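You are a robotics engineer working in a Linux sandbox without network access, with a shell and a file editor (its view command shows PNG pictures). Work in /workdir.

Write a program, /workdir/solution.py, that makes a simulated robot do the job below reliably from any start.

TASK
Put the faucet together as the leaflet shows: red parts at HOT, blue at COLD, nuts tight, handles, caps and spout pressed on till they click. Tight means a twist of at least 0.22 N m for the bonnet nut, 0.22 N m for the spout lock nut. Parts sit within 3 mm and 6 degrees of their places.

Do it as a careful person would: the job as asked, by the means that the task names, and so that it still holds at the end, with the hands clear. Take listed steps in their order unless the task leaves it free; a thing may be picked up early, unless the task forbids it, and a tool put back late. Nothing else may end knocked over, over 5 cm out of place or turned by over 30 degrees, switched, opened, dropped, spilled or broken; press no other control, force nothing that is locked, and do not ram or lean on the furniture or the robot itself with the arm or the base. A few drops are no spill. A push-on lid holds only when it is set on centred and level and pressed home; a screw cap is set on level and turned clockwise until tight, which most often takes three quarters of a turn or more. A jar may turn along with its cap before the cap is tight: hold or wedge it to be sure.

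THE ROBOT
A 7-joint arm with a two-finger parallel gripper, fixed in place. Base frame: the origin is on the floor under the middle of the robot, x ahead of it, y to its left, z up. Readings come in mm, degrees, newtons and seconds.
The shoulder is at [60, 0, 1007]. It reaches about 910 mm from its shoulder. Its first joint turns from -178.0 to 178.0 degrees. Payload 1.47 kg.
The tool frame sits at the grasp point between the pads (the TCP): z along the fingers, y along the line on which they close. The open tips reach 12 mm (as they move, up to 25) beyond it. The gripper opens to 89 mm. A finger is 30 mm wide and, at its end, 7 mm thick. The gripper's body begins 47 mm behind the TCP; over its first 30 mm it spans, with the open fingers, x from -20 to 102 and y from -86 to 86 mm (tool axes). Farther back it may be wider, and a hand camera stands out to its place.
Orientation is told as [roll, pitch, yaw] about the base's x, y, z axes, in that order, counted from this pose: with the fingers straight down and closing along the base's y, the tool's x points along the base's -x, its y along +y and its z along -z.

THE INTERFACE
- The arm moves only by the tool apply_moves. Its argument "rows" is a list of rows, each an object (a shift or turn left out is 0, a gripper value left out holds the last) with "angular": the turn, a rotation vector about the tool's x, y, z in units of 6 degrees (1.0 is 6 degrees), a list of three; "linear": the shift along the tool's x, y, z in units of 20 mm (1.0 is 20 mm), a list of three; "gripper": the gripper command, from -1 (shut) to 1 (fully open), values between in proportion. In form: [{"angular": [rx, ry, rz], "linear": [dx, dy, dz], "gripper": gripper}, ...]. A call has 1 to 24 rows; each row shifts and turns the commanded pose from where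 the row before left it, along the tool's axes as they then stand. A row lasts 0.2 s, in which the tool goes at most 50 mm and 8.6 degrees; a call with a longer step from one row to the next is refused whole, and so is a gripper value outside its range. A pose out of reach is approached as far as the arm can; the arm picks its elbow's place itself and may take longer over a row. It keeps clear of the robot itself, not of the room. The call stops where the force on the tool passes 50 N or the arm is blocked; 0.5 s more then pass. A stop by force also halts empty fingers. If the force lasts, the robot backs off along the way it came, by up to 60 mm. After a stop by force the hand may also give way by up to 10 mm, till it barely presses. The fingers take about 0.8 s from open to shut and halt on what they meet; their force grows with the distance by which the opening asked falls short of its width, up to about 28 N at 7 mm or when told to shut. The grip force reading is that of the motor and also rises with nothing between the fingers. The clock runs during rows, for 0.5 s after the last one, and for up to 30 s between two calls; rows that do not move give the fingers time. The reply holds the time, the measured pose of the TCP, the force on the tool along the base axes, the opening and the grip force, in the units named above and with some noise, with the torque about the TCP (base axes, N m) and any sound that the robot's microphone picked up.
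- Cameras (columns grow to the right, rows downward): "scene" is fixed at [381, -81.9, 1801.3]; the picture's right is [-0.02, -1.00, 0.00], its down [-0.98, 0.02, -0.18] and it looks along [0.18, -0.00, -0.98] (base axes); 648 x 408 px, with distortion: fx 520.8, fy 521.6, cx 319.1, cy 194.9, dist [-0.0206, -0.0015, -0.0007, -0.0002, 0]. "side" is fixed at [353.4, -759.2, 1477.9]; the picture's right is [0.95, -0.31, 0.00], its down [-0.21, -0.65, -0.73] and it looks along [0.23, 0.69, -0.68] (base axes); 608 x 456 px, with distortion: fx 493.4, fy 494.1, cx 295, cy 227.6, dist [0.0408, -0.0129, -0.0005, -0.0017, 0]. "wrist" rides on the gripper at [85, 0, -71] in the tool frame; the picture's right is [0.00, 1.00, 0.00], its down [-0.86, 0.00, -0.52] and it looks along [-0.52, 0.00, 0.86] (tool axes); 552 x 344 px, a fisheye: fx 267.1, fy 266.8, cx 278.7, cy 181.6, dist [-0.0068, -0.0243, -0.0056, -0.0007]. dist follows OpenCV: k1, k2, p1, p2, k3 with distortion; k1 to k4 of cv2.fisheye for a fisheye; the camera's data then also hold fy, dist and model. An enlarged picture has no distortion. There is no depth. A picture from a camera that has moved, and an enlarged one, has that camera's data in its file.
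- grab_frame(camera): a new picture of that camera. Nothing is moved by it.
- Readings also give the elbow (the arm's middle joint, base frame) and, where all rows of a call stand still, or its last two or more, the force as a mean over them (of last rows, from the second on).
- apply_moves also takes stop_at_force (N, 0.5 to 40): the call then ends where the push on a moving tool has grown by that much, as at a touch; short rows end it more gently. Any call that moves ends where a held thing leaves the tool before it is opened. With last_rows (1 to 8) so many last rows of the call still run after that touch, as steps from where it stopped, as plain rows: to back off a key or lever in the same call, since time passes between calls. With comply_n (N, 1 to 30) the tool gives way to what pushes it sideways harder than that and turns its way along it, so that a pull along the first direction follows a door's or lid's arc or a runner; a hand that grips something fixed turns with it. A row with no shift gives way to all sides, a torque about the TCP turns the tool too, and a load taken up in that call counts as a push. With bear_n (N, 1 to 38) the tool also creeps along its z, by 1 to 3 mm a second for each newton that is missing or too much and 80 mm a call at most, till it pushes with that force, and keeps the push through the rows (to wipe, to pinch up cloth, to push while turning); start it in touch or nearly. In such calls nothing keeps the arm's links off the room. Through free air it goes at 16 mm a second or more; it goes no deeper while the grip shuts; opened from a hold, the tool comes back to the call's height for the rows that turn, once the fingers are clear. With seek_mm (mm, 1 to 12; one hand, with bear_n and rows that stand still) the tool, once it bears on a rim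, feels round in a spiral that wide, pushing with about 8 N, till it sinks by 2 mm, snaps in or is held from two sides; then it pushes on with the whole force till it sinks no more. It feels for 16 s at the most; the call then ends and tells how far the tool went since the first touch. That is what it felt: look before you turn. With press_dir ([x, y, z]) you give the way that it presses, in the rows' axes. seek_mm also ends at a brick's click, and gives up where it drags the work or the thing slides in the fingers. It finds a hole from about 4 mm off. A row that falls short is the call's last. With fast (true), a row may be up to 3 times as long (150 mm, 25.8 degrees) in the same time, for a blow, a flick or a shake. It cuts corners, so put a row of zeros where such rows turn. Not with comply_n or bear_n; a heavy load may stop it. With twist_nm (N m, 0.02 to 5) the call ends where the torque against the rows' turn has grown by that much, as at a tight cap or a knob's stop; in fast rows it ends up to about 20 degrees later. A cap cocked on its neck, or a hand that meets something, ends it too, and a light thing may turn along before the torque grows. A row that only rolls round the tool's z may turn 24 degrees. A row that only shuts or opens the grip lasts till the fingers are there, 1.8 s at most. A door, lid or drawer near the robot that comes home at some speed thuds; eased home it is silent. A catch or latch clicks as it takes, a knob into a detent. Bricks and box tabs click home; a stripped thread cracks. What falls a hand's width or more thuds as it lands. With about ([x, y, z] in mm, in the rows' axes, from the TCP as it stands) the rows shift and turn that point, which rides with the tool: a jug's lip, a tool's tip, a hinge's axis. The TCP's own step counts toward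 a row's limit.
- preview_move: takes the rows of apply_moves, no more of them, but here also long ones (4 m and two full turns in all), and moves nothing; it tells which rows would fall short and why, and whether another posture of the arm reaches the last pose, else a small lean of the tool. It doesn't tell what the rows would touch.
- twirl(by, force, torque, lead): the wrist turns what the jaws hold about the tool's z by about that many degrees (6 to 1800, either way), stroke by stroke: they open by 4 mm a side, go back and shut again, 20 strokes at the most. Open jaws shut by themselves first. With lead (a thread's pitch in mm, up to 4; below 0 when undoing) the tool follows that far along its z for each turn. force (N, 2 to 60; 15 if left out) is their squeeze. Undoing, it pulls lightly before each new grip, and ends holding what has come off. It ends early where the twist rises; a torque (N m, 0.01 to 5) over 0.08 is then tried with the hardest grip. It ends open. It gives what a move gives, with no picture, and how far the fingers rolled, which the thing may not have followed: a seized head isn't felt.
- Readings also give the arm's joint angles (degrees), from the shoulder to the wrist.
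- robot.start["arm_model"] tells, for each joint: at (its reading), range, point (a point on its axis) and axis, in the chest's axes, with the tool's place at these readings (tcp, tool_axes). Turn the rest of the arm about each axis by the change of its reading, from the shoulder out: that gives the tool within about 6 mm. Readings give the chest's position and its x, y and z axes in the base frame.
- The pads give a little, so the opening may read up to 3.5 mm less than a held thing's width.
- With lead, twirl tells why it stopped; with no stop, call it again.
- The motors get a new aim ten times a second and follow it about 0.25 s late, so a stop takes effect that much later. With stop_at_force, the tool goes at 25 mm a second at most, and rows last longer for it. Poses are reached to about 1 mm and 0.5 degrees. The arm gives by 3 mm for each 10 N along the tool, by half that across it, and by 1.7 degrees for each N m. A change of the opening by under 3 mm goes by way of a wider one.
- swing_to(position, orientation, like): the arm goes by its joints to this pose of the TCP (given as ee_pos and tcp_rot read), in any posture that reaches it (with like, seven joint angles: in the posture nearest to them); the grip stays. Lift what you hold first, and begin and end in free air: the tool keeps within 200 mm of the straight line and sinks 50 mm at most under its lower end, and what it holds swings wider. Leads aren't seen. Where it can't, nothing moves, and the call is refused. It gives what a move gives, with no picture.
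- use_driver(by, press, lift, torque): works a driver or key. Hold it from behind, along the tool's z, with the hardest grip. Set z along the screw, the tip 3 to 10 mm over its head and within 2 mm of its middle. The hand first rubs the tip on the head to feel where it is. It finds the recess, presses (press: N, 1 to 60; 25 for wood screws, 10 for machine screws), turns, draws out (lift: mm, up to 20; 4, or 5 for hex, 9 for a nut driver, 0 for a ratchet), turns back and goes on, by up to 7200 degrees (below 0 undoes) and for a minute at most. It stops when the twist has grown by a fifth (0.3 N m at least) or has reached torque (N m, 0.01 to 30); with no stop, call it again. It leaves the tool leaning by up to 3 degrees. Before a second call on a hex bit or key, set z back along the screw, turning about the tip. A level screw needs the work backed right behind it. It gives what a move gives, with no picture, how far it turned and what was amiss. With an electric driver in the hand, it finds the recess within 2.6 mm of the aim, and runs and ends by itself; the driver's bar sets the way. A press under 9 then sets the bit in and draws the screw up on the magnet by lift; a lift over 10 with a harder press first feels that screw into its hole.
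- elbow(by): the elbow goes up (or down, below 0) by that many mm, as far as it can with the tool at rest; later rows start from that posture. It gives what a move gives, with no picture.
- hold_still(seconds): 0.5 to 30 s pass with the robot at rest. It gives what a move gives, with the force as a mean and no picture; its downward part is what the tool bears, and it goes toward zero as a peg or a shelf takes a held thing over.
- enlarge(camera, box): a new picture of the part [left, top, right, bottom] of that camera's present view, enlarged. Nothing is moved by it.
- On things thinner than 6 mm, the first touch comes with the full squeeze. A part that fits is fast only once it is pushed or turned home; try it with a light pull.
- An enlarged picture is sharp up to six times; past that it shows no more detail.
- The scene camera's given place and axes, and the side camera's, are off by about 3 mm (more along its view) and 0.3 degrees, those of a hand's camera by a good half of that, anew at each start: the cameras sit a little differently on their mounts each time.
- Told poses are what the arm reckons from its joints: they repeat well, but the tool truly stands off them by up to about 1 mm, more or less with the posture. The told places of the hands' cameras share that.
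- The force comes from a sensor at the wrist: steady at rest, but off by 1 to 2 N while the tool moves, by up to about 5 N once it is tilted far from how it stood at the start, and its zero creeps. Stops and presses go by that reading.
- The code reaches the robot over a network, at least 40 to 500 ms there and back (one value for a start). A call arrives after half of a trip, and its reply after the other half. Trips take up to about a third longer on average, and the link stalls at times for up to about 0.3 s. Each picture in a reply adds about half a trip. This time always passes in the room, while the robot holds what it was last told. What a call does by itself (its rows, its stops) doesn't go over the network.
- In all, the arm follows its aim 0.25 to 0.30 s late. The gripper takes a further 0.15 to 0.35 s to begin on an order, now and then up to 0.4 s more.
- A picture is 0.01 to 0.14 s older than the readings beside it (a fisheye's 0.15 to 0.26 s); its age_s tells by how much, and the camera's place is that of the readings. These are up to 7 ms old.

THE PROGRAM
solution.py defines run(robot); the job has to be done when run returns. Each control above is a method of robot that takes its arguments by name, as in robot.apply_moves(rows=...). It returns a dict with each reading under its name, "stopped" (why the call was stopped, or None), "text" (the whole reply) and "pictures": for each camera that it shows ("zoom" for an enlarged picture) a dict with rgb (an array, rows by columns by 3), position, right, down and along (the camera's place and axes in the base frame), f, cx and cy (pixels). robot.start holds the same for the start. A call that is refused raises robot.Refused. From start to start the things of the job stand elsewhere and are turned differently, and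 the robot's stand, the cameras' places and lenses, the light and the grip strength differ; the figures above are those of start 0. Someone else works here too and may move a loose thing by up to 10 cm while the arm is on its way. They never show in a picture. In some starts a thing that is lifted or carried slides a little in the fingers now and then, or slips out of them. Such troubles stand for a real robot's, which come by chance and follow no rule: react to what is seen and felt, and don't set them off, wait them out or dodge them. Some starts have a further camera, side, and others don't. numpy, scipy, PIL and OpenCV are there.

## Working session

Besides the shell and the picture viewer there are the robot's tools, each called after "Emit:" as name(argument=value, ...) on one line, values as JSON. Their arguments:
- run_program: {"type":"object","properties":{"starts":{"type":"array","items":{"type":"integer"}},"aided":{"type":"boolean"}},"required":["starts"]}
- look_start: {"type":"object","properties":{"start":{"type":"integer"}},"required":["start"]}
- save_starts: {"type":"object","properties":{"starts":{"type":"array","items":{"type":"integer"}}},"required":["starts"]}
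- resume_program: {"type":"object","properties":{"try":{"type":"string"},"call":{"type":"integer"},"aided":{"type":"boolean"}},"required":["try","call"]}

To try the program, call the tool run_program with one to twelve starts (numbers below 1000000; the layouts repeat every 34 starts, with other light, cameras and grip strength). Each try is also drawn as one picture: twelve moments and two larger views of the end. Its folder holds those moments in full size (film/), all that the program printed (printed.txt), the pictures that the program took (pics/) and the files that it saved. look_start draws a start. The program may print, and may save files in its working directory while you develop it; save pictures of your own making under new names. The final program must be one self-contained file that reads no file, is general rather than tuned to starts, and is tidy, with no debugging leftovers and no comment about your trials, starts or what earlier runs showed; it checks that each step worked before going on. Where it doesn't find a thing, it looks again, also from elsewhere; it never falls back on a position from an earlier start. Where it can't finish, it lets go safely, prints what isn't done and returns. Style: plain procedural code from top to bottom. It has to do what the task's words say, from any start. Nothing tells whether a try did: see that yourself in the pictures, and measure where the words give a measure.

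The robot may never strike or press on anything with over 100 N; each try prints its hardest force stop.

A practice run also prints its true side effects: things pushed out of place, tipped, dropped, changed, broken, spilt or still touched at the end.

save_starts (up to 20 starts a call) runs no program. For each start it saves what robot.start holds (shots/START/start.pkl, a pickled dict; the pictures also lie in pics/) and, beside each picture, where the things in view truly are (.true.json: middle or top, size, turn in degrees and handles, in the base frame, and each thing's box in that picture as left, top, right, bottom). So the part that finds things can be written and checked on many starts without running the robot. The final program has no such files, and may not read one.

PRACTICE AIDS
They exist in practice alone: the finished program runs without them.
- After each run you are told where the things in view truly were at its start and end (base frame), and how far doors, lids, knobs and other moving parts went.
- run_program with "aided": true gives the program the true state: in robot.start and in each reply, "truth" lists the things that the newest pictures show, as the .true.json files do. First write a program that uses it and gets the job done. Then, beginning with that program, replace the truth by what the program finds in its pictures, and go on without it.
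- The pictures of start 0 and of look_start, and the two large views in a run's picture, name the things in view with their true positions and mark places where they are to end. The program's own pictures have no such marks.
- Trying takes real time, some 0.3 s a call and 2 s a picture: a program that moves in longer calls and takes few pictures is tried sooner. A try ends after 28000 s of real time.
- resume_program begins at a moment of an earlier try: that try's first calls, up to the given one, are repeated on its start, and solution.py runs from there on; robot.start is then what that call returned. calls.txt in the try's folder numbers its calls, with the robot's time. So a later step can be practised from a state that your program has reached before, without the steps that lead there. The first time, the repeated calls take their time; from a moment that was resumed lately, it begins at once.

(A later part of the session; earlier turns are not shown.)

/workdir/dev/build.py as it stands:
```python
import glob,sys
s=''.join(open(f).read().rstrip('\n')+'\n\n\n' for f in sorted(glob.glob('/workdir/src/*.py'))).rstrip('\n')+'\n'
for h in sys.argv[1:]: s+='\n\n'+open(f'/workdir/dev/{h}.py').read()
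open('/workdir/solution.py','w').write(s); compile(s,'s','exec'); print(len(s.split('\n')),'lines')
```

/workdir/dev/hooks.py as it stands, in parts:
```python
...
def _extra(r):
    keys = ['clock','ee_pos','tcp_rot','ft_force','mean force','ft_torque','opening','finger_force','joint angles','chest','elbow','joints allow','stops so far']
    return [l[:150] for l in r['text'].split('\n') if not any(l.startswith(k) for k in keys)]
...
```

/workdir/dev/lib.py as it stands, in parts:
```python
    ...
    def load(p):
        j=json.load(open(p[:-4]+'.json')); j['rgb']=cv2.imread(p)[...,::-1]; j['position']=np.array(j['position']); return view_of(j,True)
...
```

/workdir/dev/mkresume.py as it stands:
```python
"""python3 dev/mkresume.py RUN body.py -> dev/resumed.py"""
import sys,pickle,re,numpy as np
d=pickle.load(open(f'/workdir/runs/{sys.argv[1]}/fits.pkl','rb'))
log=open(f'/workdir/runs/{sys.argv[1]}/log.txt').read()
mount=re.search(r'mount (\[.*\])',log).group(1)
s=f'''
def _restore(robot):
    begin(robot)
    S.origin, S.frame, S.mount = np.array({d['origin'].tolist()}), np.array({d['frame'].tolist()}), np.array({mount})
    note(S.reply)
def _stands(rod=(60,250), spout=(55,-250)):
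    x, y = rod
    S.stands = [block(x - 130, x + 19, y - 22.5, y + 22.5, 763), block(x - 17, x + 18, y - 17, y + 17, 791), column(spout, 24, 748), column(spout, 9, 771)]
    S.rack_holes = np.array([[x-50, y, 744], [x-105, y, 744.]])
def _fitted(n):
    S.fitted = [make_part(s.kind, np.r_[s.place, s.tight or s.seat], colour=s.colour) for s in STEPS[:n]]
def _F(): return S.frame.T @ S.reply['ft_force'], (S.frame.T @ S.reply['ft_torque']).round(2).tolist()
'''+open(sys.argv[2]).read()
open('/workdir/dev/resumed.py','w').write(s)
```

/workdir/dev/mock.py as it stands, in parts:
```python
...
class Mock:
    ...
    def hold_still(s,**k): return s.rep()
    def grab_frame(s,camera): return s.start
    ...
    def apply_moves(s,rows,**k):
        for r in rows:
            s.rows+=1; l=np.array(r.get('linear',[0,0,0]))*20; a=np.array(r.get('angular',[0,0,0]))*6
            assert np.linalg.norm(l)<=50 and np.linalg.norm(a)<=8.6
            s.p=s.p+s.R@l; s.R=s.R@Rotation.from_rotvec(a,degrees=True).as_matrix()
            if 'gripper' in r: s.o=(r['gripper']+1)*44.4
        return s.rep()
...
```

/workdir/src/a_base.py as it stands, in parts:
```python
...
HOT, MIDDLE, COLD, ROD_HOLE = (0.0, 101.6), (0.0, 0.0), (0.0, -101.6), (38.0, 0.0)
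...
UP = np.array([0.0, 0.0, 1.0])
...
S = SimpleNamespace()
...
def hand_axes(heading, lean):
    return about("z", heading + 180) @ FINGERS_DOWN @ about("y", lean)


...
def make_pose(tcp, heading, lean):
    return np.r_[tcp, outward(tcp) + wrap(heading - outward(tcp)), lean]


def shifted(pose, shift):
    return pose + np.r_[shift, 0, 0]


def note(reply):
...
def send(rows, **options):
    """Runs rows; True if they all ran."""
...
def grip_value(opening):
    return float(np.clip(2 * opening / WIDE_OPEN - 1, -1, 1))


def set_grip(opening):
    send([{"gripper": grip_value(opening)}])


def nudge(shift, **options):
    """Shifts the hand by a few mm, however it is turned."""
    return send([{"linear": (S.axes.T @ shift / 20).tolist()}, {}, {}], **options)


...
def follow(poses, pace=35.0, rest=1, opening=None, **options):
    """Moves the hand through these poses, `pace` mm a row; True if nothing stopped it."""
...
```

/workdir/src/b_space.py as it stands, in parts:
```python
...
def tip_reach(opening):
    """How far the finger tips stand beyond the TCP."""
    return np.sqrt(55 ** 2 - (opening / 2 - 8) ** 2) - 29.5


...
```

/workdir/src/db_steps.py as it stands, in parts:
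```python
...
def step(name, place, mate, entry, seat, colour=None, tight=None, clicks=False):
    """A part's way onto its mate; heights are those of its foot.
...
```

View /workdir/pics/m.png

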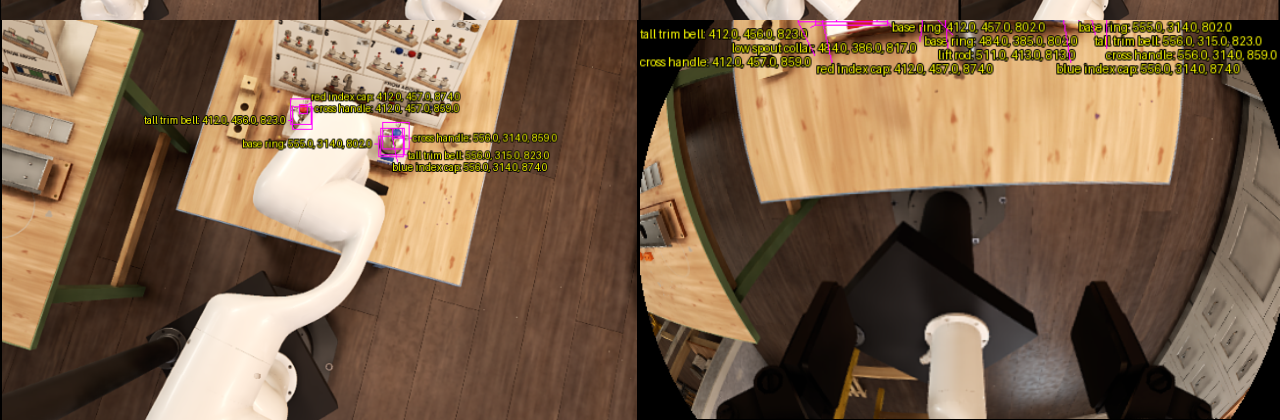

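```bash
cd /workdir; for r in 025_start11 025_start4 031_start37 031_start39 031_start44 033_start35 033_start37 033_start40 034_start2 038_start46 038_start71; do echo $r $(grep -E "heard|STEP (handle|red cap|blue cap|rod|spout)" runs/$r/log.txt | sed -E "s/.*STEP (handle at [A-Z]*|red cap|blue cap|rod|spout).*/|\1:/; s/.*heard: ([a-z, ]*).*/\1/" | tr '\n' ' '); done; grep -n "88[0-9]\.[0-9] s" runs/038_start46/calls.txt | head; grep -n "11[89][0-9]\.[0-9] s" runs/038_start70/calls.txt | tail -12
```

```text
025_start11 |handle at HOT: snap pop |handle at COLD: snap |red cap: snap |blue cap: snap |rod: thud, thud |rod: |rod: |rod:
025_start4 |handle at HOT: snap |handle at COLD: snap pop |red cap: snap |blue cap: snap |rod: |spout: snap
031_start37 |handle at HOT: snap pop |handle at COLD: snap |red cap: snap |blue cap: snap |rod: thud |rod: |rod: |rod: |rod: |rod:
031_start39 |handle at HOT: snap |handle at COLD: snap pop |red cap: snap |blue cap: snap |rod: |spout: snap
031_start44 |handle at HOT: snap |handle at COLD: snap pop |red cap: snap |blue cap: snap |rod: |spout: snap
033_start35 |handle at HOT: snap |handle at COLD: snap pop |red cap: snap |blue cap: snap |rod: |spout: snap
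033_start37 |handle at HOT: snap pop |handle at COLD: snap pop |red cap: snap |blue cap: snap |rod: |rod: |spout: |spout: |spout: |spout: |spout: |spout: thud, thud
033_start40 |handle at HOT: snap pop |handle at COLD: snap |red cap: snap |blue cap: snap |rod: |spout: snap
034_start2 |handle at HOT: |handle at HOT: snap pop |handle at COLD: |handle at COLD: snap |red cap: |red cap: |red cap: |red cap: |red cap: |red cap:
038_start46 |handle at HOT: snap pop |handle at COLD: snap |red cap: snap |blue cap: snap |rod: |spout: snap
038_start71 |handle at HOT: snap |handle at COLD: snap |red cap: snap |blue cap: snap |rod: |spout: snap
299:299 881.1 s apply_moves
300:300 882.4 s apply_moves
301:301 884.0 s apply_moves
302:302 884.1 s enlarge
303:303 889.8 s apply_moves
494:494 1184.3 s apply_moves
495:495 1184.5 s enlarge
496:496 1185.8 s apply_moves
497:497 1187.0 s apply_moves
498:498 1187.8 s apply_moves
499:499 1188.7 s apply_moves
500:500 1189.5 s apply_moves
501:501 1191.5 s apply_moves
502:502 1192.7 s apply_moves
503:503 1194.3 s apply_moves
504:504 1197.6 s apply_moves
505:505 1197.7 s enlarge
```

```bash
cd /workdir; cat > /tmp/body.py <<'E'
def _pull(pose, force):
    follow([shifted(pose, 20*UP), pose], 5, 1)
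    set_grip(0); note(S.robot.hold_still(seconds=0.6)); z=S.tcp[2]; F0=S.force
    print('gripped', S.pose, S.opening, S.force)
    for k in range(8):
        nudge(1.0*UP); print(k, round(S.tcp[2]-z,1), S.force-F0, _extra(S.reply))
        if (S.force-F0)[2] < -force: break
def run(robot):
    _restore(robot)
    _pull(np.array([-1.0,104.1,878.9,135.3,-11.4]), 20)
    print(S.reply['text'])
E
python3 dev/mkresume.py 038_start46 /tmp/body.py; python3 dev/build.py hooks resumed
```

```text
1883 lines
```

Emit:
resume_program(try="038_start46", call=302)

```text
start 46: the program ran to its end; ended at 902 s after 13 calls; force stops 0; side effects: faucet handle hot is still touched; picture: runs/039_start46/film.png
truly, at the start (base frame, mm): base ring middle [391.0, 452.0, 744.0], turned 123.0 degrees; base ring middle [495.0, 197.0, 744.0], turned -134.0 degrees; base ring middle [722.0, 46.0, 744.0], turned -147.0 degrees; red cartridge middle [410.0, 576.0, 771.0], turned 89.0 degrees; tall trim bell middle [318.0, 399.0, 757.0], turned -67.0 degrees; blue cartridge middle [430.0, 404.0, 771.0], turned 51.0 degrees; tall trim bell middle [606.0, 184.0, 757.0], turned 144.0 degrees; low spout collar middle [578.0, 273.0, 751.0], turned -56.0 degrees; lift rod middle [491.0, 605.0, 805.0], turned -45.0 degrees; bonnet nut middle [417.0, 328.0, 751.0], turned 169.0 degrees; cross handle middle [490.0, 508.0, 753.0], turned 20.0 degrees; red index cap middle [476.0, 378.0, 747.0], turned 145.0 degrees; bonnet nut middle [555.0, 132.0, 751.0], turned -93.0 degrees; cross handle middle [680.0, 122.0, 753.0], turned -24.0 degrees; blue index cap middle [629.0, 241.0, 747.0], turned -60.0 degrees; spout lock nut middle [525.0, 326.0, 746.0], turned 70.0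 degrees
truly, at the end (base frame, mm): base ring middle [554.0, 457.0, 802.0], turned 111.0 degrees; base ring middle [626.0, 385.0, 802.0], turned -125.0 degrees; base ring middle [697.0, 314.0, 802.0], turned -14.0 degrees; red cartridge middle [554.0, 456.0, 829.0], turned 73.0 degrees; tall trim bell middle [555.0, 457.0, 823.0], turned -82.0 degrees; blue cartridge middle [698.0, 313.0, 829.0], turned -73.0 degrees; tall trim bell middle [697.0, 314.0, 823.0], turned 46.0 degrees; low spout collar middle [625.0, 386.0, 817.0], turned -50.0 degrees; lift rod middle [491.0, 605.0, 805.0], turned -45.0 degrees; bonnet nut middle [554.0, 457.0, 823.0], turned 149.0 degrees; cross handle middle [554.0, 457.0, 866.0], turned 45.0 degrees; red index cap middle [476.0, 378.0, 747.0], turned 145.0 degrees; bonnet nut middle [698.0, 314.0, 823.0], turned 20.0 degrees; cross handle middle [680.0, 122.0, 753.0], turned -24.0 degrees; blue index cap middle [629.0, 241.0, 747.0], turned -60.0 degrees; spout lock nut middle [626.0, 385.0, 812.0], turned 57.0 degrees
gripped [ -0.9 104.3 879.5 135.2 -11.3] 43.5 [0.2 0.4 0.8]
0 0.6 [ 0.   0.  -1.1] []
1 1.4 [ 0.1 -0.3 -0.2] []
2 2.2 [-0.1 -0.2 -1.1] []
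3 3.9 [-0.  -0.1 -1.1] []
4 4.4 [ 0.1  0.1 -1.3] []
5 5.7 [ 0.1 -0.1 -1.2] []
6 6.4 [-0.1  0.  -1.1] []
7 7.6 [-0.1 -0.1 -1.3] []
clock: 901.6
ee_pos: [551.4, 456.7, 887.1]
tcp_rot: [-0.3, -11.3, 0.3]
ft_force: [-0.1, 0.3, -0.5]
mean force: [-0.1, 0.29, -0.39]
ft_torque: [-0.05, 0.03, -0.06]
opening: 43.5
finger_force: 26.8
joint angles: [24.1, 41.9, 30.7, 77.8, -32.9, 60.7, -118.1]
elbow: [257.9, 118.0, 1195.2]
joints allow a turn about the tool's z of: [330.0, -60.0]
chest position: [-0.1, 0.1, 1007.1]
chest axes: [[1.0, 0.0, 0.0], [0.0, 1.0, 0.0], [0.0, 0.0, 1.0]]
```

```bash
cd /workdir; python3 - <<'E'
import glob,re
rows=[]
for f in sorted(glob.glob('runs/0[23][0-9]_*/log.txt')):
    L=open(f).read().split('\n'); step=None
    for i,l in enumerate(L):
        if 'STEP' in l: step=l.split('STEP')[1].split('real')[0].strip()
        if 'heard: snap' in l and step and step.startswith('handle'):
            nxt=[]
            for m in L[i+1:i+8]:
                if 'STEP' in m: break
                nxt.append(m)
            pop=any('pop' in m for m in nxt)
            low=[m for m in nxt if 'lower' in m]
            sq=lambda s:re.sub(r' +',' ',s)
            rows.append((pop,f.split('/')[1],sq(l.split("']")[1]).replace('pose',''),sq(low[-1][7:]).split('xy')[0] if low else ''))
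print(len(rows),sum(r[0] for r in rows))
for r in sorted(rows,key=lambda r:-r[0])[:48]: print(int(r[0]),r[1][:3]+r[1][9:],r[2],r[3])
E
```

```text
78 12
1 02511  F [-1.6 0.8 5.5] open 42.8  [ -1.2 100.2 875.3 -45.1 -0.4]  lower 3 gap 0.1 F [1.1 0.9 1. ] 
1 0254  F [ 1.3 -0.8 -1.6] open 42.8  [ -0.2 -102.9 875. -44.8 -0.5]  lower 4 gap 0.9 F [ 1.3 -0.8 -1.6] 
1 03137  F [-4.6 3.1 6.7] open 45.1  [ -0.5 101. 875.3 -45.5 -0.2]  lower 3 gap -0.6 F [0.4 0.8 0.1] 
1 03139  F [ 1.6 -1.8 -0.1] open 43.2  [ -0.9 -102. 877.4 135.5 -5.8]  lower 4 gap 0.9 F [ 1.6 -1.8 -0.1] 
1 03144  F [-0.4 1.3 -1.1] open 42.9  [ -0.9 -100.4 874.8 -135.1 -0.3]  lower 4 gap 0.1 F [-0.4 1.3 -1.1] 
1 03335  F [-0.9 -1.3 0.3] open 46.4  [ -1.3 -100.3 877.7 -45.4 11.2]  lower 3 gap 0.5 F [ 0.3 -1.6 0.3] 
1 03337  F [ 4.7 -2.9 -1.6] open 42.9  [ -1.2 102.5 874.1 -44.9 0. ]  lower 4 gap -0.7 F [ 4.7 -2.9 -1.6] 
1 03337  F [ 0.2 -0.6 -2.2] open 43.5  [ -3.9 -102.5 877.4 45.5 10.1]  lower 4 gap -0.4 F [ 0.2 -0.6 -2.2] 
1 03340  F [-0.6 1.4 -1.4] open 42.8  [ -0.5 102.4 875. 45.7 -0.6]  lower 4 gap 0.2 F [-0.6 1.4 -1.4] 
1 0342  F [ 0.6 -2.6 -0.4] open 46.4  [ 0.2 102.5 874.8 -45.7 -0.5]  lower 3 gap 0.1 F [ 0.7 -2.5 -0.3] 
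1 03846  F [2.9 0.4 0.7] open 43.5  [ -1. 104.1 878.9 135.3 -11.4]  lower 4 gap 0.8 F [2.9 0.4 0.7] 
1 03870  F [ 3.5 0.6 -0.5] open 43.2  [ 1.4 101.6 876.1 45.2 -0.5]  lower 4 gap 1.5 F [ 3.5 0.6 -0.5] 
0 02013  F [-1.4 -0. -0.1] open 43.2  [ 1.1 100.4 875.7 45.4 -0.1]  lower 3 gap 0.4 F [-1.1 0.1 -0.1] 
0 0224  F [ 1.1 0.4 -1.5] open 46.5  [ 1.1 101.9 875.2 45. -0.7]  lower 4 gap 0.4 F [ 1.1 0.4 -1.5] 
0 0224  F [ 1.4 -2.4 -1.8] open 42.8  [ -0.3 -102.9 875.3 -45.1 -0.5]  lower 4 gap 0.3 F [ 1.4 -2.4 -1.8] 
0 0251  F [ 2. 1.2 -1.7] open 45.7  [ 1. 103.2 875.9 44.9 0.6]  lower 4 gap -0.3 F [ 2. 1.2 -1.7] 
0 0251  F [ 0.6 -1.6 -0.5] open 46.4  [ -1.2 -101. 878.5 -44.7 11.4]  lower 4 gap 0.6 F [ 0.6 -1.6 -0.5] 
0 02511  F [-3.5 2.2 8.7] open 46.5  [ 1.3 -101.8 875.1 45.3 0.2]  lower 3 gap 0.1 F [0.3 0.3 0.6] 
0 0254  F [-1.5 -1.9 -1.2] open 46.5  [ 1.4 101.8 875.3 44.4 0.2]  lower 4 gap 0.5 F [-1.5 -1.9 -1.2] 
0 03134  F [ 4.2 -0.3 -2.5] open 42.8  [ 1.3 101.3 875.4 44.6 0.2]  lower 4 gap 0.4 F [ 4.2 -0.3 -2.5] 
0 03134  F [-0.8 0.9 -0.8] open 46.2  [ -0.3 -100.4 875.1 -44.8 0.2]  lower 4 gap 0.1 F [-0.8 0.9 -0.8] 
0 03135  F [-1.6 0.3 -1.5] open 42.9  [ -1.3 101.9 874.8 45.2 -0.5]  lower 4 gap 0.6 F [-1.6 0.3 -1.5] 
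0 03135  F [-0.4 0.5 -0.1] open 46.4  [ -1.3 -100. 877.9 -45. 11.8]  lower 4 gap 0.5 F [-0.4 0.5 -0.1] 
0 03137  F [-5. 1.5 5.1] open 45.6  [ -2.4 -101.9 878.6 44.4 10.5]  lower 3 gap -0.5 F [-0.1 -0.4 0.1] 
0 03139  F [-1.1 -1.3 -0.3] open 43.2  [ -1.3 101.3 877.2 -44.8 5.1]  lower 4 gap 0.5 F [-1.1 -1.3 -0.3] 
0 03140  F [ 0.6 0.1 -1.5] open 42.8  [ -0.4 102.5 874.9 45. -0.4]  lower 4 gap 0.3 F [ 0.6 0.1 -1.5] 
0 03140  F [-0.6 -0.4 -0.2] open 42.8  [ -0.9 -100.7 874.6 -45.3 0.6]  lower 3 gap 0.3 F [-2.2 -0.2 -0.3] 
0 03143  F [-2.2 0.2 7. ] open 45.2  [ -0.7 102.1 876. 44.7 -0.3]  lower 3 gap 0.1 F [0.7 0.1 0.4] 
0 03143  F [-1.8 1.3 4.6] open 46.4  [ -2.4 -96.4 878.5 -45.1 15.9]  lower 3 gap -0.2 F [0.7 0.1 0.4] 
0 03144  F [-3.4 3. 8.6] open 46.4  [ -0.4 104.1 875.3 45.5 -0.1]  lower 3 gap 0.0 F [-1.8 2.6 1.9] 
0 03145  F [-2.5 -0.1 -1.9] open 42.8  [ -0.7 100.4 874.9 -45. -0.3]  lower 4 gap 0.1 F [-2.5 -0.1 -1.9] 
0 03145  F [-2. 1.4 3.2] open 45.2  [ 1.5 -102.2 875.7 44.7 0. ]  lower 3 gap 0.5 F [-0. 0.6 0.2] 
0 03146  F [0.1 0.5 0.9] open 43.5  [ -0.9 104.3 879. 135.2 -11.5]  lower 3 gap 0.4 F [-0.1 0.2 1.1] 
0 03146  F [-6. 3.2 7.1] open 46.5  [ -1. -98.9 876.6 -45. 6. ]  lower 3 gap -0.0 F [0.5 0.4 1.3] 
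0 03147  F [-2.8 -0.1 7.2] open 45.2  [ 0.3 101.5 875.4 45.4 0. ]  lower 3 gap -0.2 F [ 1. -0. 0.3] 
0 03147  F [ 0.8 0.4 -1.8] open 42.8  [ 1.2 -101.5 875.2 -44.9 -0.3]  lower 4 gap 0.2 F [ 0.8 0.4 -1.8] 
0 03335  F [ 1.1 1.3 -2.5] open 42.9  [ -1.4 101.9 875.5 44.9 0.5]  lower 4 gap 0.2 F [ 1.1 1.3 -2.5] 
0 03340  F [-1.3 0.3 -1.8] open 42.8  [ -0.9 -100.7 875.1 -45.3 0.6]  lower 4 gap 0.1 F [-1.3 0.3 -1.8] 
0 03346  F [0.6 0.4 0.8] open 43.5  [ -0.8 104.4 879.1 135.2 -11.6]  lower 3 gap 0.0 F [0.8 0.4 1.3] 
0 03346  F [-0.5 -1.1 -0.5] open 45.2  [ -1.1 -100.3 877. -44.5 5.7]  lower 4 gap 0.4 F [-0.5 -1.1 -0.5] 
0 0341  F [-1.1 0.1 -0.9] open 45.4  [ 0.6 103. 874.5 44.9 -0.3]  lower 4 gap -0.1 F [-1.1 0.1 -0.9] 
0 0342  F [-0.9 0.6 -1.7] open 43.2  [ 1.7 -102. 875.5 44.8 -0.7]  lower 4 gap 0.4 F [-0.9 0.6 -1.7] 
0 0343  F [0. 0.4 1.9] open 46.4  [ 0.8 99.3 875. -45.1 -0.6]  lower 4 gap -0.1 F [0. 0.4 1.9] 
0 0343  F [ 0.2 -1.3 0.9] open 46.4  [ -1.1 -102.8 877.4 44.9 12.6]  lower 4 gap 0.7 F [ 0.2 -1.3 0.9] 
0 0344  F [ 0.1 0.4 -0.7] open 45.2  [ -0.1 102.2 875.5 45.4 -0.4]  lower 4 gap 0.7 F [ 0.1 0.4 -0.7] 
0 0344  F [ 3.1 -3.1 -1.3] open 42.8  [ -0.6 -102.7 874.8 -44.7 -0.1]  lower 4 gap 0.4 F [ 3.1 -3.1 -1.3] 
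0 0346  F [ 1.6 -0.7 -4.4] open 42.7  [ 0.1 102.6 874.7 44.7 -0.3]  lower 4 gap 0.2 F [ 1.6 -0.7 -4.4] 
0 0346  F [-2.8 0.6 -1. ] open 42.7  [ 0.9 -100.6 875.2 -44.8 0.1]  lower 4 gap 0.1 F [-2.8 0.6 -1. ] 
```

```bash
cd /workdir; cat > /tmp/body.py <<'E'
def _heard(): return [l for l in _extra(S.reply) if 'heard' in l]
def run(robot):
    _restore(robot)
    rng=np.random.default_rng(0)
    pose=np.array([-1.0,104.1,878.9,135.3,-11.4])
    follow([shifted(pose, 20*UP), pose], 5, 1)
    for n in range(24):
        variant=n%3
        follow([shifted(pose, np.r_[rng.normal(0,0.5,2),0])],rest=2)
        set_grip(0); a=_heard(); z=S.tcp[2]; F0=S.force; worst=0; w=S.opening
        for k in range(10):
            nudge(1.5*UP); worst=min(worst,(S.force-F0)[2])
            if _heard() or (S.tcp[2]-z>4 and (S.force-F0)[2]>-3): break
        b=_heard(); up=S.tcp[2]-z
        S.clicked=False
        follow([shifted(S.pose,-20*UP)],1,0,stop_at_force=11); c=_heard(); F=S.force-F0; zz=S.tcp[2]
        if variant==0: set_grip(51.2)
        if variant==1:
            nudge(-1.5*UP); F=S.force-F0; set_grip(51.2)
        if variant==2:
            send([{'gripper':grip_value(o),'linear':[0,0,0.001]} for o in np.linspace(30,52,12)]); 
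        print(n,variant,'grip',w,a,'pull %.1f up %.1f'%(worst,up),b,'press',c,F,'z %.1f'%zz,'open',_heard(),S.opening)
E
python3 dev/mkresume.py 038_start46 /tmp/body.py; python3 dev/build.py hooks resumed
```

```text
1894 lines
```

Emit:
resume_program(try="038_start46", call=302)

```text
start 46: the program ran to its end; ended at 1205 s after 175 calls; force stops 0; side effects: none; picture: runs/040_start46/film.png
truly, at the start (base frame, mm): base ring middle [391.0, 452.0, 744.0], turned 123.0 degrees; base ring middle [495.0, 197.0, 744.0], turned -134.0 degrees; base ring middle [722.0, 46.0, 744.0], turned -147.0 degrees; red cartridge middle [410.0, 576.0, 771.0], turned 89.0 degrees; tall trim bell middle [318.0, 399.0, 757.0], turned -67.0 degrees; blue cartridge middle [430.0, 404.0, 771.0], turned 51.0 degrees; tall trim bell middle [606.0, 184.0, 757.0], turned 144.0 degrees; low spout collar middle [578.0, 273.0, 751.0], turned -56.0 degrees; lift rod middle [491.0, 605.0, 805.0], turned -45.0 degrees; bonnet nut middle [417.0, 328.0, 751.0], turned 169.0 degrees; cross handle middle [490.0, 508.0, 753.0], turned 20.0 degrees; red index cap middle [476.0, 378.0, 747.0], turned 145.0 degrees; bonnet nut middle [555.0, 132.0, 751.0], turned -93.0 degrees; cross handle middle [680.0, 122.0, 753.0], turned -24.0 degrees; blue index cap middle [629.0, 241.0, 747.0], turned -60.0 degrees; spout lock nut middle [525.0, 326.0, 746.0], turned 70.0 degrees
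truly, at the end (base frame, mm): base ring middle [554.0, 457.0, 802.0], turned 111.0 degrees; base ring middle [626.0, 385.0, 802.0], turned -125.0 degrees; base ring middle [697.0, 314.0, 802.0], turned -14.0 degrees; tall trim bell middle [555.0, 457.0, 823.0], turned -82.0 degrees; blue cartridge middle [698.0, 313.0, 829.0], turned -73.0 degrees; tall trim bell middle [697.0, 314.0, 823.0], turned 46.0 degrees; low spout collar middle [625.0, 386.0, 817.0], turned -50.0 degrees; lift rod middle [491.0, 605.0, 805.0], turned -45.0 degrees; cross handle middle [554.0, 457.0, 859.0], turned 45.0 degrees; red index cap middle [476.0, 378.0, 747.0], turned 145.0 degrees; cross handle middle [680.0, 122.0, 753.0], turned -24.0 degrees; blue index cap middle [629.0, 241.0, 747.0], turned -60.0 degrees; faucet spout middle [811.0, 217.0, 817.0], turned -45.0 degrees; faucet leaflet middle [752.0, 512.0, 873.0], turned -45.0 degrees; light leaflet middle [895.0, 655.0, 873.0], turned 135.0 degrees
 ] z 879.2 open ['heard: pop'] 50.8
2 2 grip 43.5 [] pull -2.4 up 0.3 ['heard: snap'] press [] [ 0.5  0.4 -0.1] z 879.6 open ['heard: pop'] 52.0
3 0 grip 43.5 ['heard: snap'] pull -6.1 up 5.2 ['heard: pop'] press [] [-1.2 -0.6 -0.8] z 881.0 open [] 50.8
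4 1 grip 43.5 [] pull -1.4 up 5.0 [] press ['heard: snap'] [-1.5 -0.4  3. ] z 876.0 open ['heard: pop'] 51.5
5 2 grip 43.5 [] pull -0.9 up 4.5 [] press ['heard: snap'] [ 0.8 -0.2  1.5] z 879.4 open ['heard: pop'] 51.5
6 0 grip 46.5 [] pull -1.5 up 6.0 [] press ['heard: snap'] [0.1 0.1 0.4] z 879.2 open ['heard: pop'] 50.8
7 1 grip 43.5 [] pull -1.1 up 4.3 [] press ['heard: snap'] [2.4 0.6 2.8] z 878.8 open ['heard: pop'] 51.5
8 2 grip 43.5 ['heard: snap'] pull -7.2 up 6.9 ['heard: pop'] press ['heard: snap'] [-2.5  0.5 -2.9] z 879.6 open ['heard: pop'] 52.0
9 0 grip 43.5 ['heard: snap'] pull -10.0 up 6.8 ['heard: pop'] press ['heard: snap'] [ 0.2  0.1 -6. ] z 879.3 open ['heard: pop'] 50.8
10 1 grip 45.5 [] pull -1.3 up 4.3 [] press ['heard: snap'] [-1.7 -0.6  3.4] z 878.6 open [] 51.2
11 2 grip 44.0 [] pull -4.4 up 5.1 ['heard: pop'] press ['heard: snap'] [-0.2 -2.1  0.3] z 879.3 open ['heard: pop'] 53.2
12 0 grip 43.5 ['heard: snap'] pull -9.9 up 8.6 ['heard: pop'] press ['heard: snap'] [-0.8  0.8 -4.1] z 879.9 open [] 50.8
13 1 grip 43.5 [] pull -7.6 up 7.4 ['heard: pop'] press ['heard: snap'] [-1.6 -0.3  1.3] z 878.9 open [] 50.8
14 2 grip 43.5 ['heard: pop'] pull -1.7 up 0.2 ['heard: snap'] press [] [0.4 0.1 0. ] z 879.5 open [] 52.0
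15 0 grip 43.5 ['heard: pop'] pull -1.2 up 4.1 [] press ['heard: snap'] [1.3 0.1 0.3] z 879.2 open [] 50.8
16 1 grip 43.5 ['heard: pop'] pull -2.8 up 0.4 ['heard: snap'] press [] [ 1.3 -1.8  2.4] z 879.3 open [] 50.8
17 2 grip 43.5 [] pull -7.2 up 6.3 ['heard: pop'] press ['heard: snap'] [-2.1  0.1 -2.5] z 879.2 open [] 53.2
18 0 grip 43.5 ['heard: pop'] pull -1.3 up 5.4 [] press ['heard: snap'] [ 1.  -0.   0.4] z 878.7 open [] 51.5
19 1 grip 43.5 [] pull -7.5 up 6.7 ['heard: pop'] press ['heard: snap'] [ 1.5 -1.3  1.1] z 878.7 open [] 50.8
20 2 grip 46.5 [] pull -2.6 up 0.2 ['heard: pop'] press ['heard: snap'] [ 0.8 -1.7 -0.2] z 878.7 open [] 52.0
21 0 grip 43.5 [] pull -7.7 up 6.8 ['heard: pop'] press ['heard: snap'] [-2.3  0.6 -3.7] z 878.7 open [] 50.8
22 1 grip 43.5 [] pull -5.0 up 4.4 ['heard: pop'] press ['heard: snap'] [-2.1  0.   2.3] z 879.9 open [] 50.8
23 2 grip 43.5 [] pull -5.4 up 4.4 ['heard: pop'] press ['heard: snap'] [ 2.3  0.4 -1.9] z 877.1 open [] 52.0
```

```bash
cd /workdir; cat > /tmp/body.py <<'E'
def _heard(): return [l for l in _extra(S.reply) if 'heard' in l]
def run(robot):
    _restore(robot)
    rng=np.random.default_rng(0)
    pose=np.array([-1.0,104.1,878.9,135.3,-11.4])
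    for n in range(8):
        set_grip(0); F0=S.force
        lean=(-11.4,0)[n%2]; head=(135.3,-20)[n%2]
        p=make_pose(np.r_[HOT,872+np.sin(np.radians(abs(lean)))*11]-hand_axes(head,lean)[:,2]*tip_reach(0),head,lean)
        follow([shifted(p,15*UP)],rest=2)
        follow([shifted(p,-8*UP)],2,0,stop_at_force=(3,3,6,6,10,10,15,15)[n]); print(n,'press',_heard(),S.force-F0,S.pose-p)
        follow([shifted(p,15*UP)],rest=2); print('  up',_heard())
        follow([shifted(pose,40*UP)],opening=56,rest=3)
        follow([pose],5,1)
        set_grip(0); a=_heard(); worst=0; z=S.tcp[2]
        for k in range(10):
            nudge(1.5*UP); worst=min(worst,(S.force-F0)[2])
            if _heard() or (S.tcp[2]-z>4 and (S.force-F0)[2]>-3): break
        print('  grip',a,'pull %.1f'%worst,_heard())
        nudge(2*UP); set_grip(56); print('  open',_heard()); follow([shifted(pose,50*UP)])
E
python3 dev/mkresume.py 038_start46 /tmp/body.py; python3 dev/build.py hooks resumed
```

```text
1892 lines
```

Emit:
resume_program(try="038_start46", call=302)

```text
start 46: the program ran to its end; ended at 1093 s after 111 calls; force stops 0; side effects: none; picture: runs/041_start46/film.png
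truly, at the start (base frame, mm): base ring middle [391.0, 452.0, 744.0], turned 123.0 degrees; base ring middle [495.0, 197.0, 744.0], turned -134.0 degrees; base ring middle [722.0, 46.0, 744.0], turned -147.0 degrees; red cartridge middle [410.0, 576.0, 771.0], turned 89.0 degrees; tall trim bell middle [318.0, 399.0, 757.0], turned -67.0 degrees; blue cartridge middle [430.0, 404.0, 771.0], turned 51.0 degrees; tall trim bell middle [606.0, 184.0, 757.0], turned 144.0 degrees; low spout collar middle [578.0, 273.0, 751.0], turned -56.0 degrees; lift rod middle [491.0, 605.0, 805.0], turned -45.0 degrees; bonnet nut middle [417.0, 328.0, 751.0], turned 169.0 degrees; cross handle middle [490.0, 508.0, 753.0], turned 20.0 degrees; red index cap middle [476.0, 378.0, 747.0], turned 145.0 degrees; bonnet nut middle [555.0, 132.0, 751.0], turned -93.0 degrees; cross handle middle [680.0, 122.0, 753.0], turned -24.0 degrees; blue index cap middle [629.0, 241.0, 747.0], turned -60.0 degrees; spout lock nut middle [525.0, 326.0, 746.0], turned 70.0 degrees
truly, at the end (base frame, mm): base ring middle [554.0, 457.0, 802.0], turned 111.0 degrees; base ring middle [626.0, 385.0, 802.0], turned -125.0 degrees; base ring middle [697.0, 314.0, 802.0], turned -14.0 degrees; tall trim bell middle [555.0, 457.0, 823.0], turned -82.0 degrees; blue cartridge middle [698.0, 313.0, 829.0], turned -73.0 degrees; tall trim bell middle [697.0, 314.0, 823.0], turned 46.0 degrees; low spout collar middle [625.0, 386.0, 817.0], turned -50.0 degrees; lift rod middle [491.0, 605.0, 805.0], turned -45.0 degrees; cross handle middle [554.0, 457.0, 860.0], turned 47.0 degrees; red index cap middle [476.0, 378.0, 747.0], turned 145.0 degrees; cross handle middle [680.0, 122.0, 753.0], turned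 -24.0 degrees; blue index cap middle [629.0, 241.0, 747.0], turned -60.0 degrees; faucet spout middle [811.0, 217.0, 817.0], turned -45.0 degrees; faucet leaflet middle [752.0, 512.0, 873.0], turned -45.0 degrees; light leaflet middle [895.0, 655.0, 873.0], turned 135.0 degrees
0 press ['heard: snap'] [-0.4 -0.1  1.4] [ 0.9  0.2 -0.6 -0.  -0.1]
  up ['heard: pop']
  grip [] pull -0.9 []
  open []
1 press [] [-0.7 -0.1  1. ] [ 0.2 -0.1  0.7 -0.  -0.1]
  up []
  grip [] pull -0.9 []
  open []
2 press ['heard: snap'] [-0.4  0.1  1. ] [ 1.   0.4 -0.6  0.   0.1]
  up ['heard: pop']
  grip [] pull -1.8 ['heard: snap']
  open ['heard: pop']
3 press [] [-0.4  0.1  0.5] [ 0.4  0.1 -0.8  0.2  0. ]
  up []
  grip [] pull -2.6 ['heard: snap']
  open ['heard: pop']
4 press ['heard: snap'] [0.1 0.4 0.7] [ 0.9  0.1 -0.6  0.2  0.1]
  up ['heard: pop']
  grip ['heard: snap'] pull -7.5 ['heard: pop']
  open []
5 press [] [-0.4 -0.2  0.3] [-0.5 -0.1 -0.9 -0.1 -0.1]
  up []
  grip [] pull -1.0 []
  open []
6 press ['heard: snap'] [-3.5  0.1 10.4] [ 0.6  0.2 -0.5 -0.2  0. ]
  up ['heard: pop']
  grip ['heard: snap'] pull -4.9 ['heard: pop']
  open []
7 press ['heard: snap'] [-5.2  0.4 11. ] [ 0.7 -0.  -0.4  0.3  0.2]
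  up ['heard: pop']
  grip ['heard: snap'] pull -7.9 ['heard: pop']
  open []
```

```bash
cd /workdir; cat > /tmp/body.py <<'E'
def _heard(): return ''.join(l[6:] for l in _extra(S.reply) if 'heard' in l)
def run(robot):
    _restore(robot)
    set_grip(0)
    for n,(dx,dy,top) in enumerate([(0,0,12),(0,0,30),(0,0,8),(9,0,15),(-9,0,15),(0,12,15),(0,-12,15),(0,0,12)]):
        p=make_pose(np.r_[HOT,872]+[dx,dy,0]+UP*tip_reach(0),0,0)
        follow([shifted(p,12*UP),shifted(p,1.5*UP)],5,rest=3); F0=S.force; out=[]
        for k in range(30):
            nudge(-0.7*UP); f=(S.force-F0)[2]; out.append('%.1f:%.1f%s'%(S.tcp[2]-p[2],f,_heard()))
            if f>top: break
        out.append('|')
        for k in range(30):
            nudge(0.7*UP); f=(S.force-F0)[2]; out.append('%.1f:%.1f%s'%(S.tcp[2]-p[2],f,_heard()))
            if S.tcp[2]-p[2]>1.5: break
        print(n,(dx,dy),' '.join(out))
        follow([shifted(p,12*UP)])
    print([t for t in S.robot.grab_frame(camera='wrist').get('truth',[]) if 'handle' in str(t)][:1])
E
python3 dev/mkresume.py 038_start46 /tmp/body.py; python3 dev/build.py hooks resumed
```

```text
1889 lines
```

Emit:
resume_program(try="038_start46", call=302, aided=true)

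```text
start 46: the program ran to its end; ended at 1307 s after 328 calls; force stops 0; side effects: none; picture: runs/042_start46/film.png
truly, at the start (base frame, mm): base ring middle [391.0, 452.0, 744.0], turned 123.0 degrees; base ring middle [495.0, 197.0, 744.0], turned -134.0 degrees; base ring middle [722.0, 46.0, 744.0], turned -147.0 degrees; red cartridge middle [410.0, 576.0, 771.0], turned 89.0 degrees; tall trim bell middle [318.0, 399.0, 757.0], turned -67.0 degrees; blue cartridge middle [430.0, 404.0, 771.0], turned 51.0 degrees; tall trim bell middle [606.0, 184.0, 757.0], turned 144.0 degrees; low spout collar middle [578.0, 273.0, 751.0], turned -56.0 degrees; lift rod middle [491.0, 605.0, 805.0], turned -45.0 degrees; bonnet nut middle [417.0, 328.0, 751.0], turned 169.0 degrees; cross handle middle [490.0, 508.0, 753.0], turned 20.0 degrees; red index cap middle [476.0, 378.0, 747.0], turned 145.0 degrees; bonnet nut middle [555.0, 132.0, 751.0], turned -93.0 degrees; cross handle middle [680.0, 122.0, 753.0], turned -24.0 degrees; blue index cap middle [629.0, 241.0, 747.0], turned -60.0 degrees; spout lock nut middle [525.0, 326.0, 746.0], turned 70.0 degrees
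truly, at the end (base frame, mm): base ring middle [554.0, 457.0, 802.0], turned 111.0 degrees; base ring middle [626.0, 385.0, 802.0], turned -125.0 degrees; base ring middle [697.0, 314.0, 802.0], turned -14.0 degrees; tall trim bell middle [555.0, 457.0, 823.0], turned -82.0 degrees; blue cartridge middle [698.0, 313.0, 829.0], turned -73.0 degrees; tall trim bell middle [697.0, 314.0, 823.0], turned 46.0 degrees; low spout collar middle [625.0, 386.0, 817.0], turned -50.0 degrees; lift rod middle [491.0, 605.0, 805.0], turned -45.0 degrees; cross handle middle [554.0, 457.0, 859.0], turned 45.0 degrees; red index cap middle [476.0, 378.0, 747.0], turned 145.0 degrees; cross handle middle [680.0, 122.0, 753.0], turned -24.0 degrees; blue index cap middle [629.0, 241.0, 747.0], turned -60.0 degrees; faucet spout middle [811.0, 217.0, 817.0], turned -45.0 degrees; faucet leaflet middle [752.0, 512.0, 873.0], turned -45.0 degrees; light leaflet middle [895.0, 655.0, 873.0], turned 135.0 degrees
:23.5 -0.7:23.2 -0.6:21.7 -0.6:20.4 -0.4:19.1 -0.4:19.0 -0.4:17.7 -0.4:16.7 -0.4:16.4 -0.4:15.3 -0.4:14.1 -0.4:14.1 -0.4:12.9 -0.4:11.5 -0.4:10.9 -0.4:11.1 -0.4:9.1 -0.4:8.5 -0.4:8.3 -0.4:7.1 -0.4:6.0 -0.4:4.7 -0.4:4.8 -0.4:3.6 -0.6:3.0 pop -0.9:1.1 -0.9:0.6 0.2:0.2 0.8:0.1 2.1:0.1
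2 (0, 0) 0.6:0.2 0.7:0.1 -0.4:0.1 -0.9:1.0 -0.9:1.3 -0.9:2.6 -0.6:4.0 snap -0.6:4.5 -0.6:6.5 -0.6:7.6 -0.6:7.8 -0.6:9.2 | -0.6:8.9 -0.6:7.8 -0.6:6.4 -0.6:5.1 -0.6:5.1 -0.6:3.2 -0.6:2.6 -0.6:2.7 -0.6:0.6 0.6:0.2 pop 0.5:0.0 1.6:0.0
3 (9, 0) 0.6:0.1 -0.2:0.1 -0.1:0.2 -1.0:0.9 -1.0:2.8 -0.8:4.4 snap -0.8:5.1 -0.8:5.3 -0.8:6.4 -0.8:7.6 -0.8:8.9 -0.8:8.7 -0.8:10.0 -0.8:11.3 -0.8:11.3 -0.8:12.6 -0.8:13.7 -0.8:13.8 -0.8:15.1 | -0.8:14.9 -0.7:13.1 -0.7:12.5 -0.7:12.5 -0.7:11.0 -0.7:9.9 -0.7:10.0 -0.7:8.6 -0.7:7.6 -0.7:6.0 -0.7:6.1 -0.7:4.9 -0.7:3.4 -0.7:3.6 -0.9:2.3 pop -1.0:0.7 0.1:0.0 -0.0:-0.1 1.2:0.2 2.5:0.1
4 (-9, 0) 1.0:0.3 -0.1:0.0 -0.0:0.0 -0.7:0.7 -0.7:2.4 -0.5:4.1 snap -0.5:4.2 -0.5:4.7 -0.5:6.4 -0.5:7.7 -0.5:7.9 -0.5:8.8 -0.5:10.0 -0.5:11.3 -0.5:11.2 -0.5:12.6 -0.5:13.9 -0.5:13.9 -0.5:15.3 | -0.5:15.2 -0.5:14.0 -0.5:12.6 -0.4:11.2 -0.4:11.4 -0.4:9.9 -0.4:8.7 -0.4:8.6 -0.4:7.5 -0.4:6.1 -0.4:6.2 -0.4:4.9 -0.3:3.5 -0.3:3.6 -0.6:2.3 pop -0.8:0.8 0.4:0.1 0.2:0.1 1.1:0.1 2.7:0.2
5 (0, 12) 1.4:-0.2 0.2:-0.2 -0.9:0.0 -1.1:1.2 -1.0:1.7 -0.6:3.8 snap -0.6:3.7 -0.6:4.2 -0.6:5.4 -0.6:6.6 -0.6:7.9 -0.6:7.8 -0.6:9.4 -0.6:10.6 -0.6:10.5 -0.5:11.9 -0.5:13.0 -0.5:13.3 -0.5:14.5 -0.5:15.4 | -0.5:14.4 -0.5:14.4 -0.5:13.1 -0.5:11.8 -0.5:11.8 -0.5:10.5 -0.3:9.3 -0.3:9.1 -0.3:8.0 -0.3:7.4 -0.3:5.6 -0.3:5.4 -0.3:4.4 -0.3:3.7 -0.3:3.5 -0.3:2.2 -0.4:0.3 -0.3:-0.2 0.6:-0.6 1.7:-0.4
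6 (0, -12) 1.0:-0.1 0.1:-0.2 0.3:-0.4 -0.4:0.6 -0.4:2.3 -0.4:3.5 -0.4:4.8 -0.4:4.5 -0.4:6.0 -0.4:7.1 -0.4:7.3 -0.4:8.5 -0.4:9.7 -0.4:9.7 -0.4:11.0 -0.4:12.2 -0.4:13.5 -0.4:13.7 -0.4:14.7 -0.4:16.2 | -0.4:14.9 -0.4:13.7 -0.4:13.6 -0.4:12.3 -0.4:11.2 -0.4:11.3 -0.4:9.8 -0.4:8.6 -0.4:8.5 -0.4:7.4 -0.4:6.0 -0.4:6.0 -0.4:4.9 -0.4:3.6 -0.4:2.4 -0.4:2.4 -0.4:0.3 0.5:-0.4 0.3:-0.3 1.7:-0.4
7 (0, 0) 0.7:-0.3 -0.3:-0.2 -0.1:-0.1 -0.4:1.2 -0.4:2.1 -0.4:3.5 -0.5:4.9 -0.5:4.7 -0.5:5.9 -0.5:7.3 -0.5:8.4 -0.5:8.5 -0.5:10.0 -0.5:10.2 -0.5:10.4 -0.5:12.3 | -0.5:12.2 -0.5:10.3 -0.5:9.2 -0.5:9.3 -0.5:8.2 -0.5:7.1 -0.5:5.7 -0.5:5.8 -0.4:4.4 -0.4:3.2 -0.4:3.3 -0.4:2.1 -0.4:0.2 -0.4:-0.2 0.7:-0.5 1.9:-0.5
[{'name': 'cross handle', 'centre': [554.0, 457.0, 859.0], 'size': [56.0, 56.0, 26.0], 'yaw': 45.0, 'tilt': 0, 'foot_top_z': [846.0, 872.0]}]
```

```bash
cd /workdir; python3 - <<'E'
import glob,re,numpy as np
rows=[]
for f in sorted(glob.glob('runs/03[1-8]_*/log.txt')):
    L=open(f).read().split('\n'); step=None; st={}
    for i,l in enumerate(L):
        if 'STEP' in l: step=l.split('STEP')[1].split('real')[0].strip()
        m=re.search(r'measure_mate stem at \[(.*?)\].*share (\S+)',l)
        if m and float(m.group(2))>0.6:
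            p=np.array(m.group(1).split(),float)[:2]; p[1]-=101.6*np.sign(p[1]); st.setdefault(step.split()[-1],[]).append(p)
        if 'heard: snap' in l and step and step.startswith('handle'):
            nxt=[]
            for m in L[i+1:i+8]:
                if 'STEP' in m: break
                nxt.append(m)
            pop=any('pop' in m for m in nxt); s=st.get(step.split()[-1])
            if s and len(s)>1: rows.append((pop,round(float(np.linalg.norm(np.mean(s[1:],0))),1),f.split('/')[1],step[10:],np.round(s,1).tolist()))
print('pop',sorted(r[1] for r in rows if r[0])); print('ok',sorted(r[1] for r in rows if not r[0]))
for r in rows:
    if r[0]: print(r)
E
python3 - <<'E'
import json,glob
f=sorted(glob.glob('/workdir/shots/*/pics/*wrist*.true.json'))[0]; d=json.load(open(f)); print(type(d), (d if isinstance(d,list) else d[list(d)[0]])[:2] if isinstance(d,list) else {k:str(v)[:400] for k,v in d.items()})
E
```

```text
pop [0.2, 0.2, 0.3, 0.4, 0.5, 0.8]
ok [0.1, 0.1, 0.2, 0.2, 0.3, 0.3, 0.3, 0.3, 0.4, 0.4, 0.4, 0.4, 0.4, 0.5, 0.5, 0.5, 0.6, 0.6, 0.6, 0.6, 0.7, 0.7, 0.7, 0.7, 0.7, 0.8, 0.8, 0.8, 0.8, 0.9, 0.9, 0.9, 0.9, 0.9, 1.0, 1.0, 1.0, 1.0, 1.4, 1.8]
(True, 0.2, '033_start37', 'HOT', [[0.3, 0.1], [0.6, 0.0], [-1.2, 0.2], [0.4, -0.2], [0.3, -0.3], [-0.8, 0.9]])
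(True, 0.2, '033_start37', 'COLD', [[-1.9, 0.8], [0.1, 0.2], [0.1, 0.1], [-0.2, 0.2], [-0.3, -0.4], [-0.5, 0.5]])
(True, 0.3, '033_start40', 'HOT', [[-0.1, -0.4], [-0.1, -0.3], [1.0, 0.3], [-0.2, -0.7]])
(True, 0.8, '034_start2', 'HOT', [[0.2, -0.1], [0.7, 0.1], [0.5, 1.0]])
(True, 0.5, '038_start46', 'HOT', [[-0.8, -0.1], [-0.4, 0.0], [-0.6, 0.3], [-0.6, 0.1]])
(True, 0.4, '038_start70', 'HOT', [[0.3, 0.0], [0.9, 0.1], [-0.7, 0.1], [-1.0, 0.0], [-0.9, -0.2]])
<class 'dict'> {'time_s': '0.0', 'things': "[{'name': 'base ring', 'centre': [546.0, 157.0, 744.0], 'size': [54.0, 54.0, 8.0], 'yaw': 176.0, 'tilt': 0, 'foot_top_z': [740.0, 748.0], 'box': [384, 172, 412, 200]}, {'name': 'base ring', 'centre': [531.0, -110.0, 744.0], 'size': [54.0, 54.0, 8.0], 'yaw': 157.0, 'tilt': 0, 'foot_top_z': [740.0, 748.0], 'box': [234, 164, 266, 194]}, {'name': 'base ring', 'centre': [511.0, -378.0, 744.0], 'size': "}
```

```bash
cd /workdir; cat > /tmp/body.py <<'E'
def _heard(): return ''.join(l[6:] for l in _extra(S.reply) if 'heard' in l)
def _press(dx,dy,top,wait=0,wig=0):
    p=make_pose(np.r_[HOT,872]+[dx,dy,0]+UP*tip_reach(0),0,0)
    follow([shifted(p,6*UP),shifted(p,1.5*UP)],5,rest=2); F0=S.force; h=''
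    note(S.robot.apply_moves(rows=[{}]*10, bear_n=top)); h+=_heard(); f=(S.force-F0)[2]
    if wait: note(S.robot.hold_still(seconds=wait)); h+=_heard()
    if wig:
        rows=[{'linear':[wig/20*np.cos(a),wig/20*np.sin(a),0]} for a in np.radians(np.arange(0,720,45))]
        note(S.robot.apply_moves(rows=rows, bear_n=top)); h+=_heard()
    follow([shifted(p,6*UP)],rest=2); h+=' |'+_heard()
    print((dx,dy,top,wait,wig),'%.1f'%f,h)
    return 'pop' not in h
def run(robot):
    _restore(robot)
    set_grip(0)
    for a in [(0,0,10)]*6+[(0,0,10,10)]+[(0,0,30)]*2+[(0,0,10,0,1.5)]*2+[(0,-12,15)]*2+[(0,12,15)]*2:
        if _press(*a): break
E
python3 dev/mkresume.py 038_start46 /tmp/body.py; python3 dev/build.py hooks resumed
```

```text
1889 lines
```

Emit:
resume_program(try="038_start46", call=302)

```text
start 46: the program ran to its end; ended at 946 s after 28 calls; force stops 0; side effects: faucet handle hot is still touched; picture: runs/043_start46/film.png
truly, at the start (base frame, mm): base ring middle [391.0, 452.0, 744.0], turned 123.0 degrees; base ring middle [495.0, 197.0, 744.0], turned -134.0 degrees; base ring middle [722.0, 46.0, 744.0], turned -147.0 degrees; red cartridge middle [410.0, 576.0, 771.0], turned 89.0 degrees; tall trim bell middle [318.0, 399.0, 757.0], turned -67.0 degrees; blue cartridge middle [430.0, 404.0, 771.0], turned 51.0 degrees; tall trim bell middle [606.0, 184.0, 757.0], turned 144.0 degrees; low spout collar middle [578.0, 273.0, 751.0], turned -56.0 degrees; lift rod middle [491.0, 605.0, 805.0], turned -45.0 degrees; bonnet nut middle [417.0, 328.0, 751.0], turned 169.0 degrees; cross handle middle [490.0, 508.0, 753.0], turned 20.0 degrees; red index cap middle [476.0, 378.0, 747.0], turned 145.0 degrees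; bonnet nut middle [555.0, 132.0, 751.0], turned -93.0 degrees; cross handle middle [680.0, 122.0, 753.0], turned -24.0 degrees; blue index cap middle [629.0, 241.0, 747.0], turned -60.0 degrees; spout lock nut middle [525.0, 326.0, 746.0], turned 70.0 degrees
truly, at the end (base frame, mm): base ring middle [554.0, 457.0, 802.0], turned 111.0 degrees; base ring middle [626.0, 385.0, 802.0], turned -125.0 degrees; base ring middle [697.0, 314.0, 802.0], turned -14.0 degrees; tall trim bell middle [555.0, 457.0, 823.0], turned -82.0 degrees; blue cartridge middle [698.0, 313.0, 829.0], turned -73.0 degrees; tall trim bell middle [697.0, 314.0, 823.0], turned 46.0 degrees; low spout collar middle [625.0, 386.0, 817.0], turned -50.0 degrees; lift rod middle [491.0, 605.0, 805.0], turned -45.0 degrees; cross handle middle [554.0, 457.0, 859.0], turned 45.0 degrees; red index cap middle [476.0, 378.0, 747.0], turned 145.0 degrees; cross handle middle [680.0, 122.0, 753.0], turned -24.0 degrees; blue index cap middle [629.0, 241.0, 747.0], turned -60.0 degrees; faucet spout middle [811.0, 217.0, 817.0], turned -45.0 degrees; faucet leaflet middle [752.0, 512.0, 873.0], turned -45.0 degrees; light leaflet middle [895.0, 655.0, 873.0], turned 135.0 degrees
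(0, 0, 10, 0, 0) 9.1  snap | pop
(0, 0, 10, 0, 0) 9.8  snap | pop
(0, 0, 10, 0, 0) 9.6  snap | pop
(0, 0, 10, 0, 0) 9.7  snap | pop
(0, 0, 10, 0, 0) 9.4  snap | pop
(0, 0, 10, 0, 0) 9.3  snap | pop
(0, 0, 10, 10, 0) 9.6  snap | pop
(0, 0, 30, 0, 0) 30.5  snap |
```

```bash
cd /workdir; python3 - <<'E'
s=open('/tmp/body.py').read()
s=s[:s.index('def run')]+'''
def _unsnap():
    p=make_pose(np.r_[HOT,846+5]+UP*tip_reach(43),45,0)
    follow([shifted(p,45*UP)],opening=58,rest=3); follow([p],5,1); set_grip(0); h=_heard()
    follow([shifted(p,9*UP)],2,2); h+=_heard(); set_grip(58); h+=_heard(); follow([shifted(p,40*UP)],rest=1); set_grip(0); print('   unsnap',h)
def run(robot):
    _restore(robot)
    set_grip(0)
    for a in [(0,0,10),(0,0,10,0,1.5),(0,0,10),(0,-12,15),(0,0,10),(0,12,15),(0,0,10),(0,0,30),(0,0,10),(18,0,15),(0,0,10),(-18,0,15),(0,0,10)]:
        if _press(*a): _unsnap()
'''
open('/tmp/body.py','w').write(s)
E
python3 dev/mkresume.py 038_start46 /tmp/body.py; python3 dev/build.py hooks resumed
```

```text
1894 lines
```

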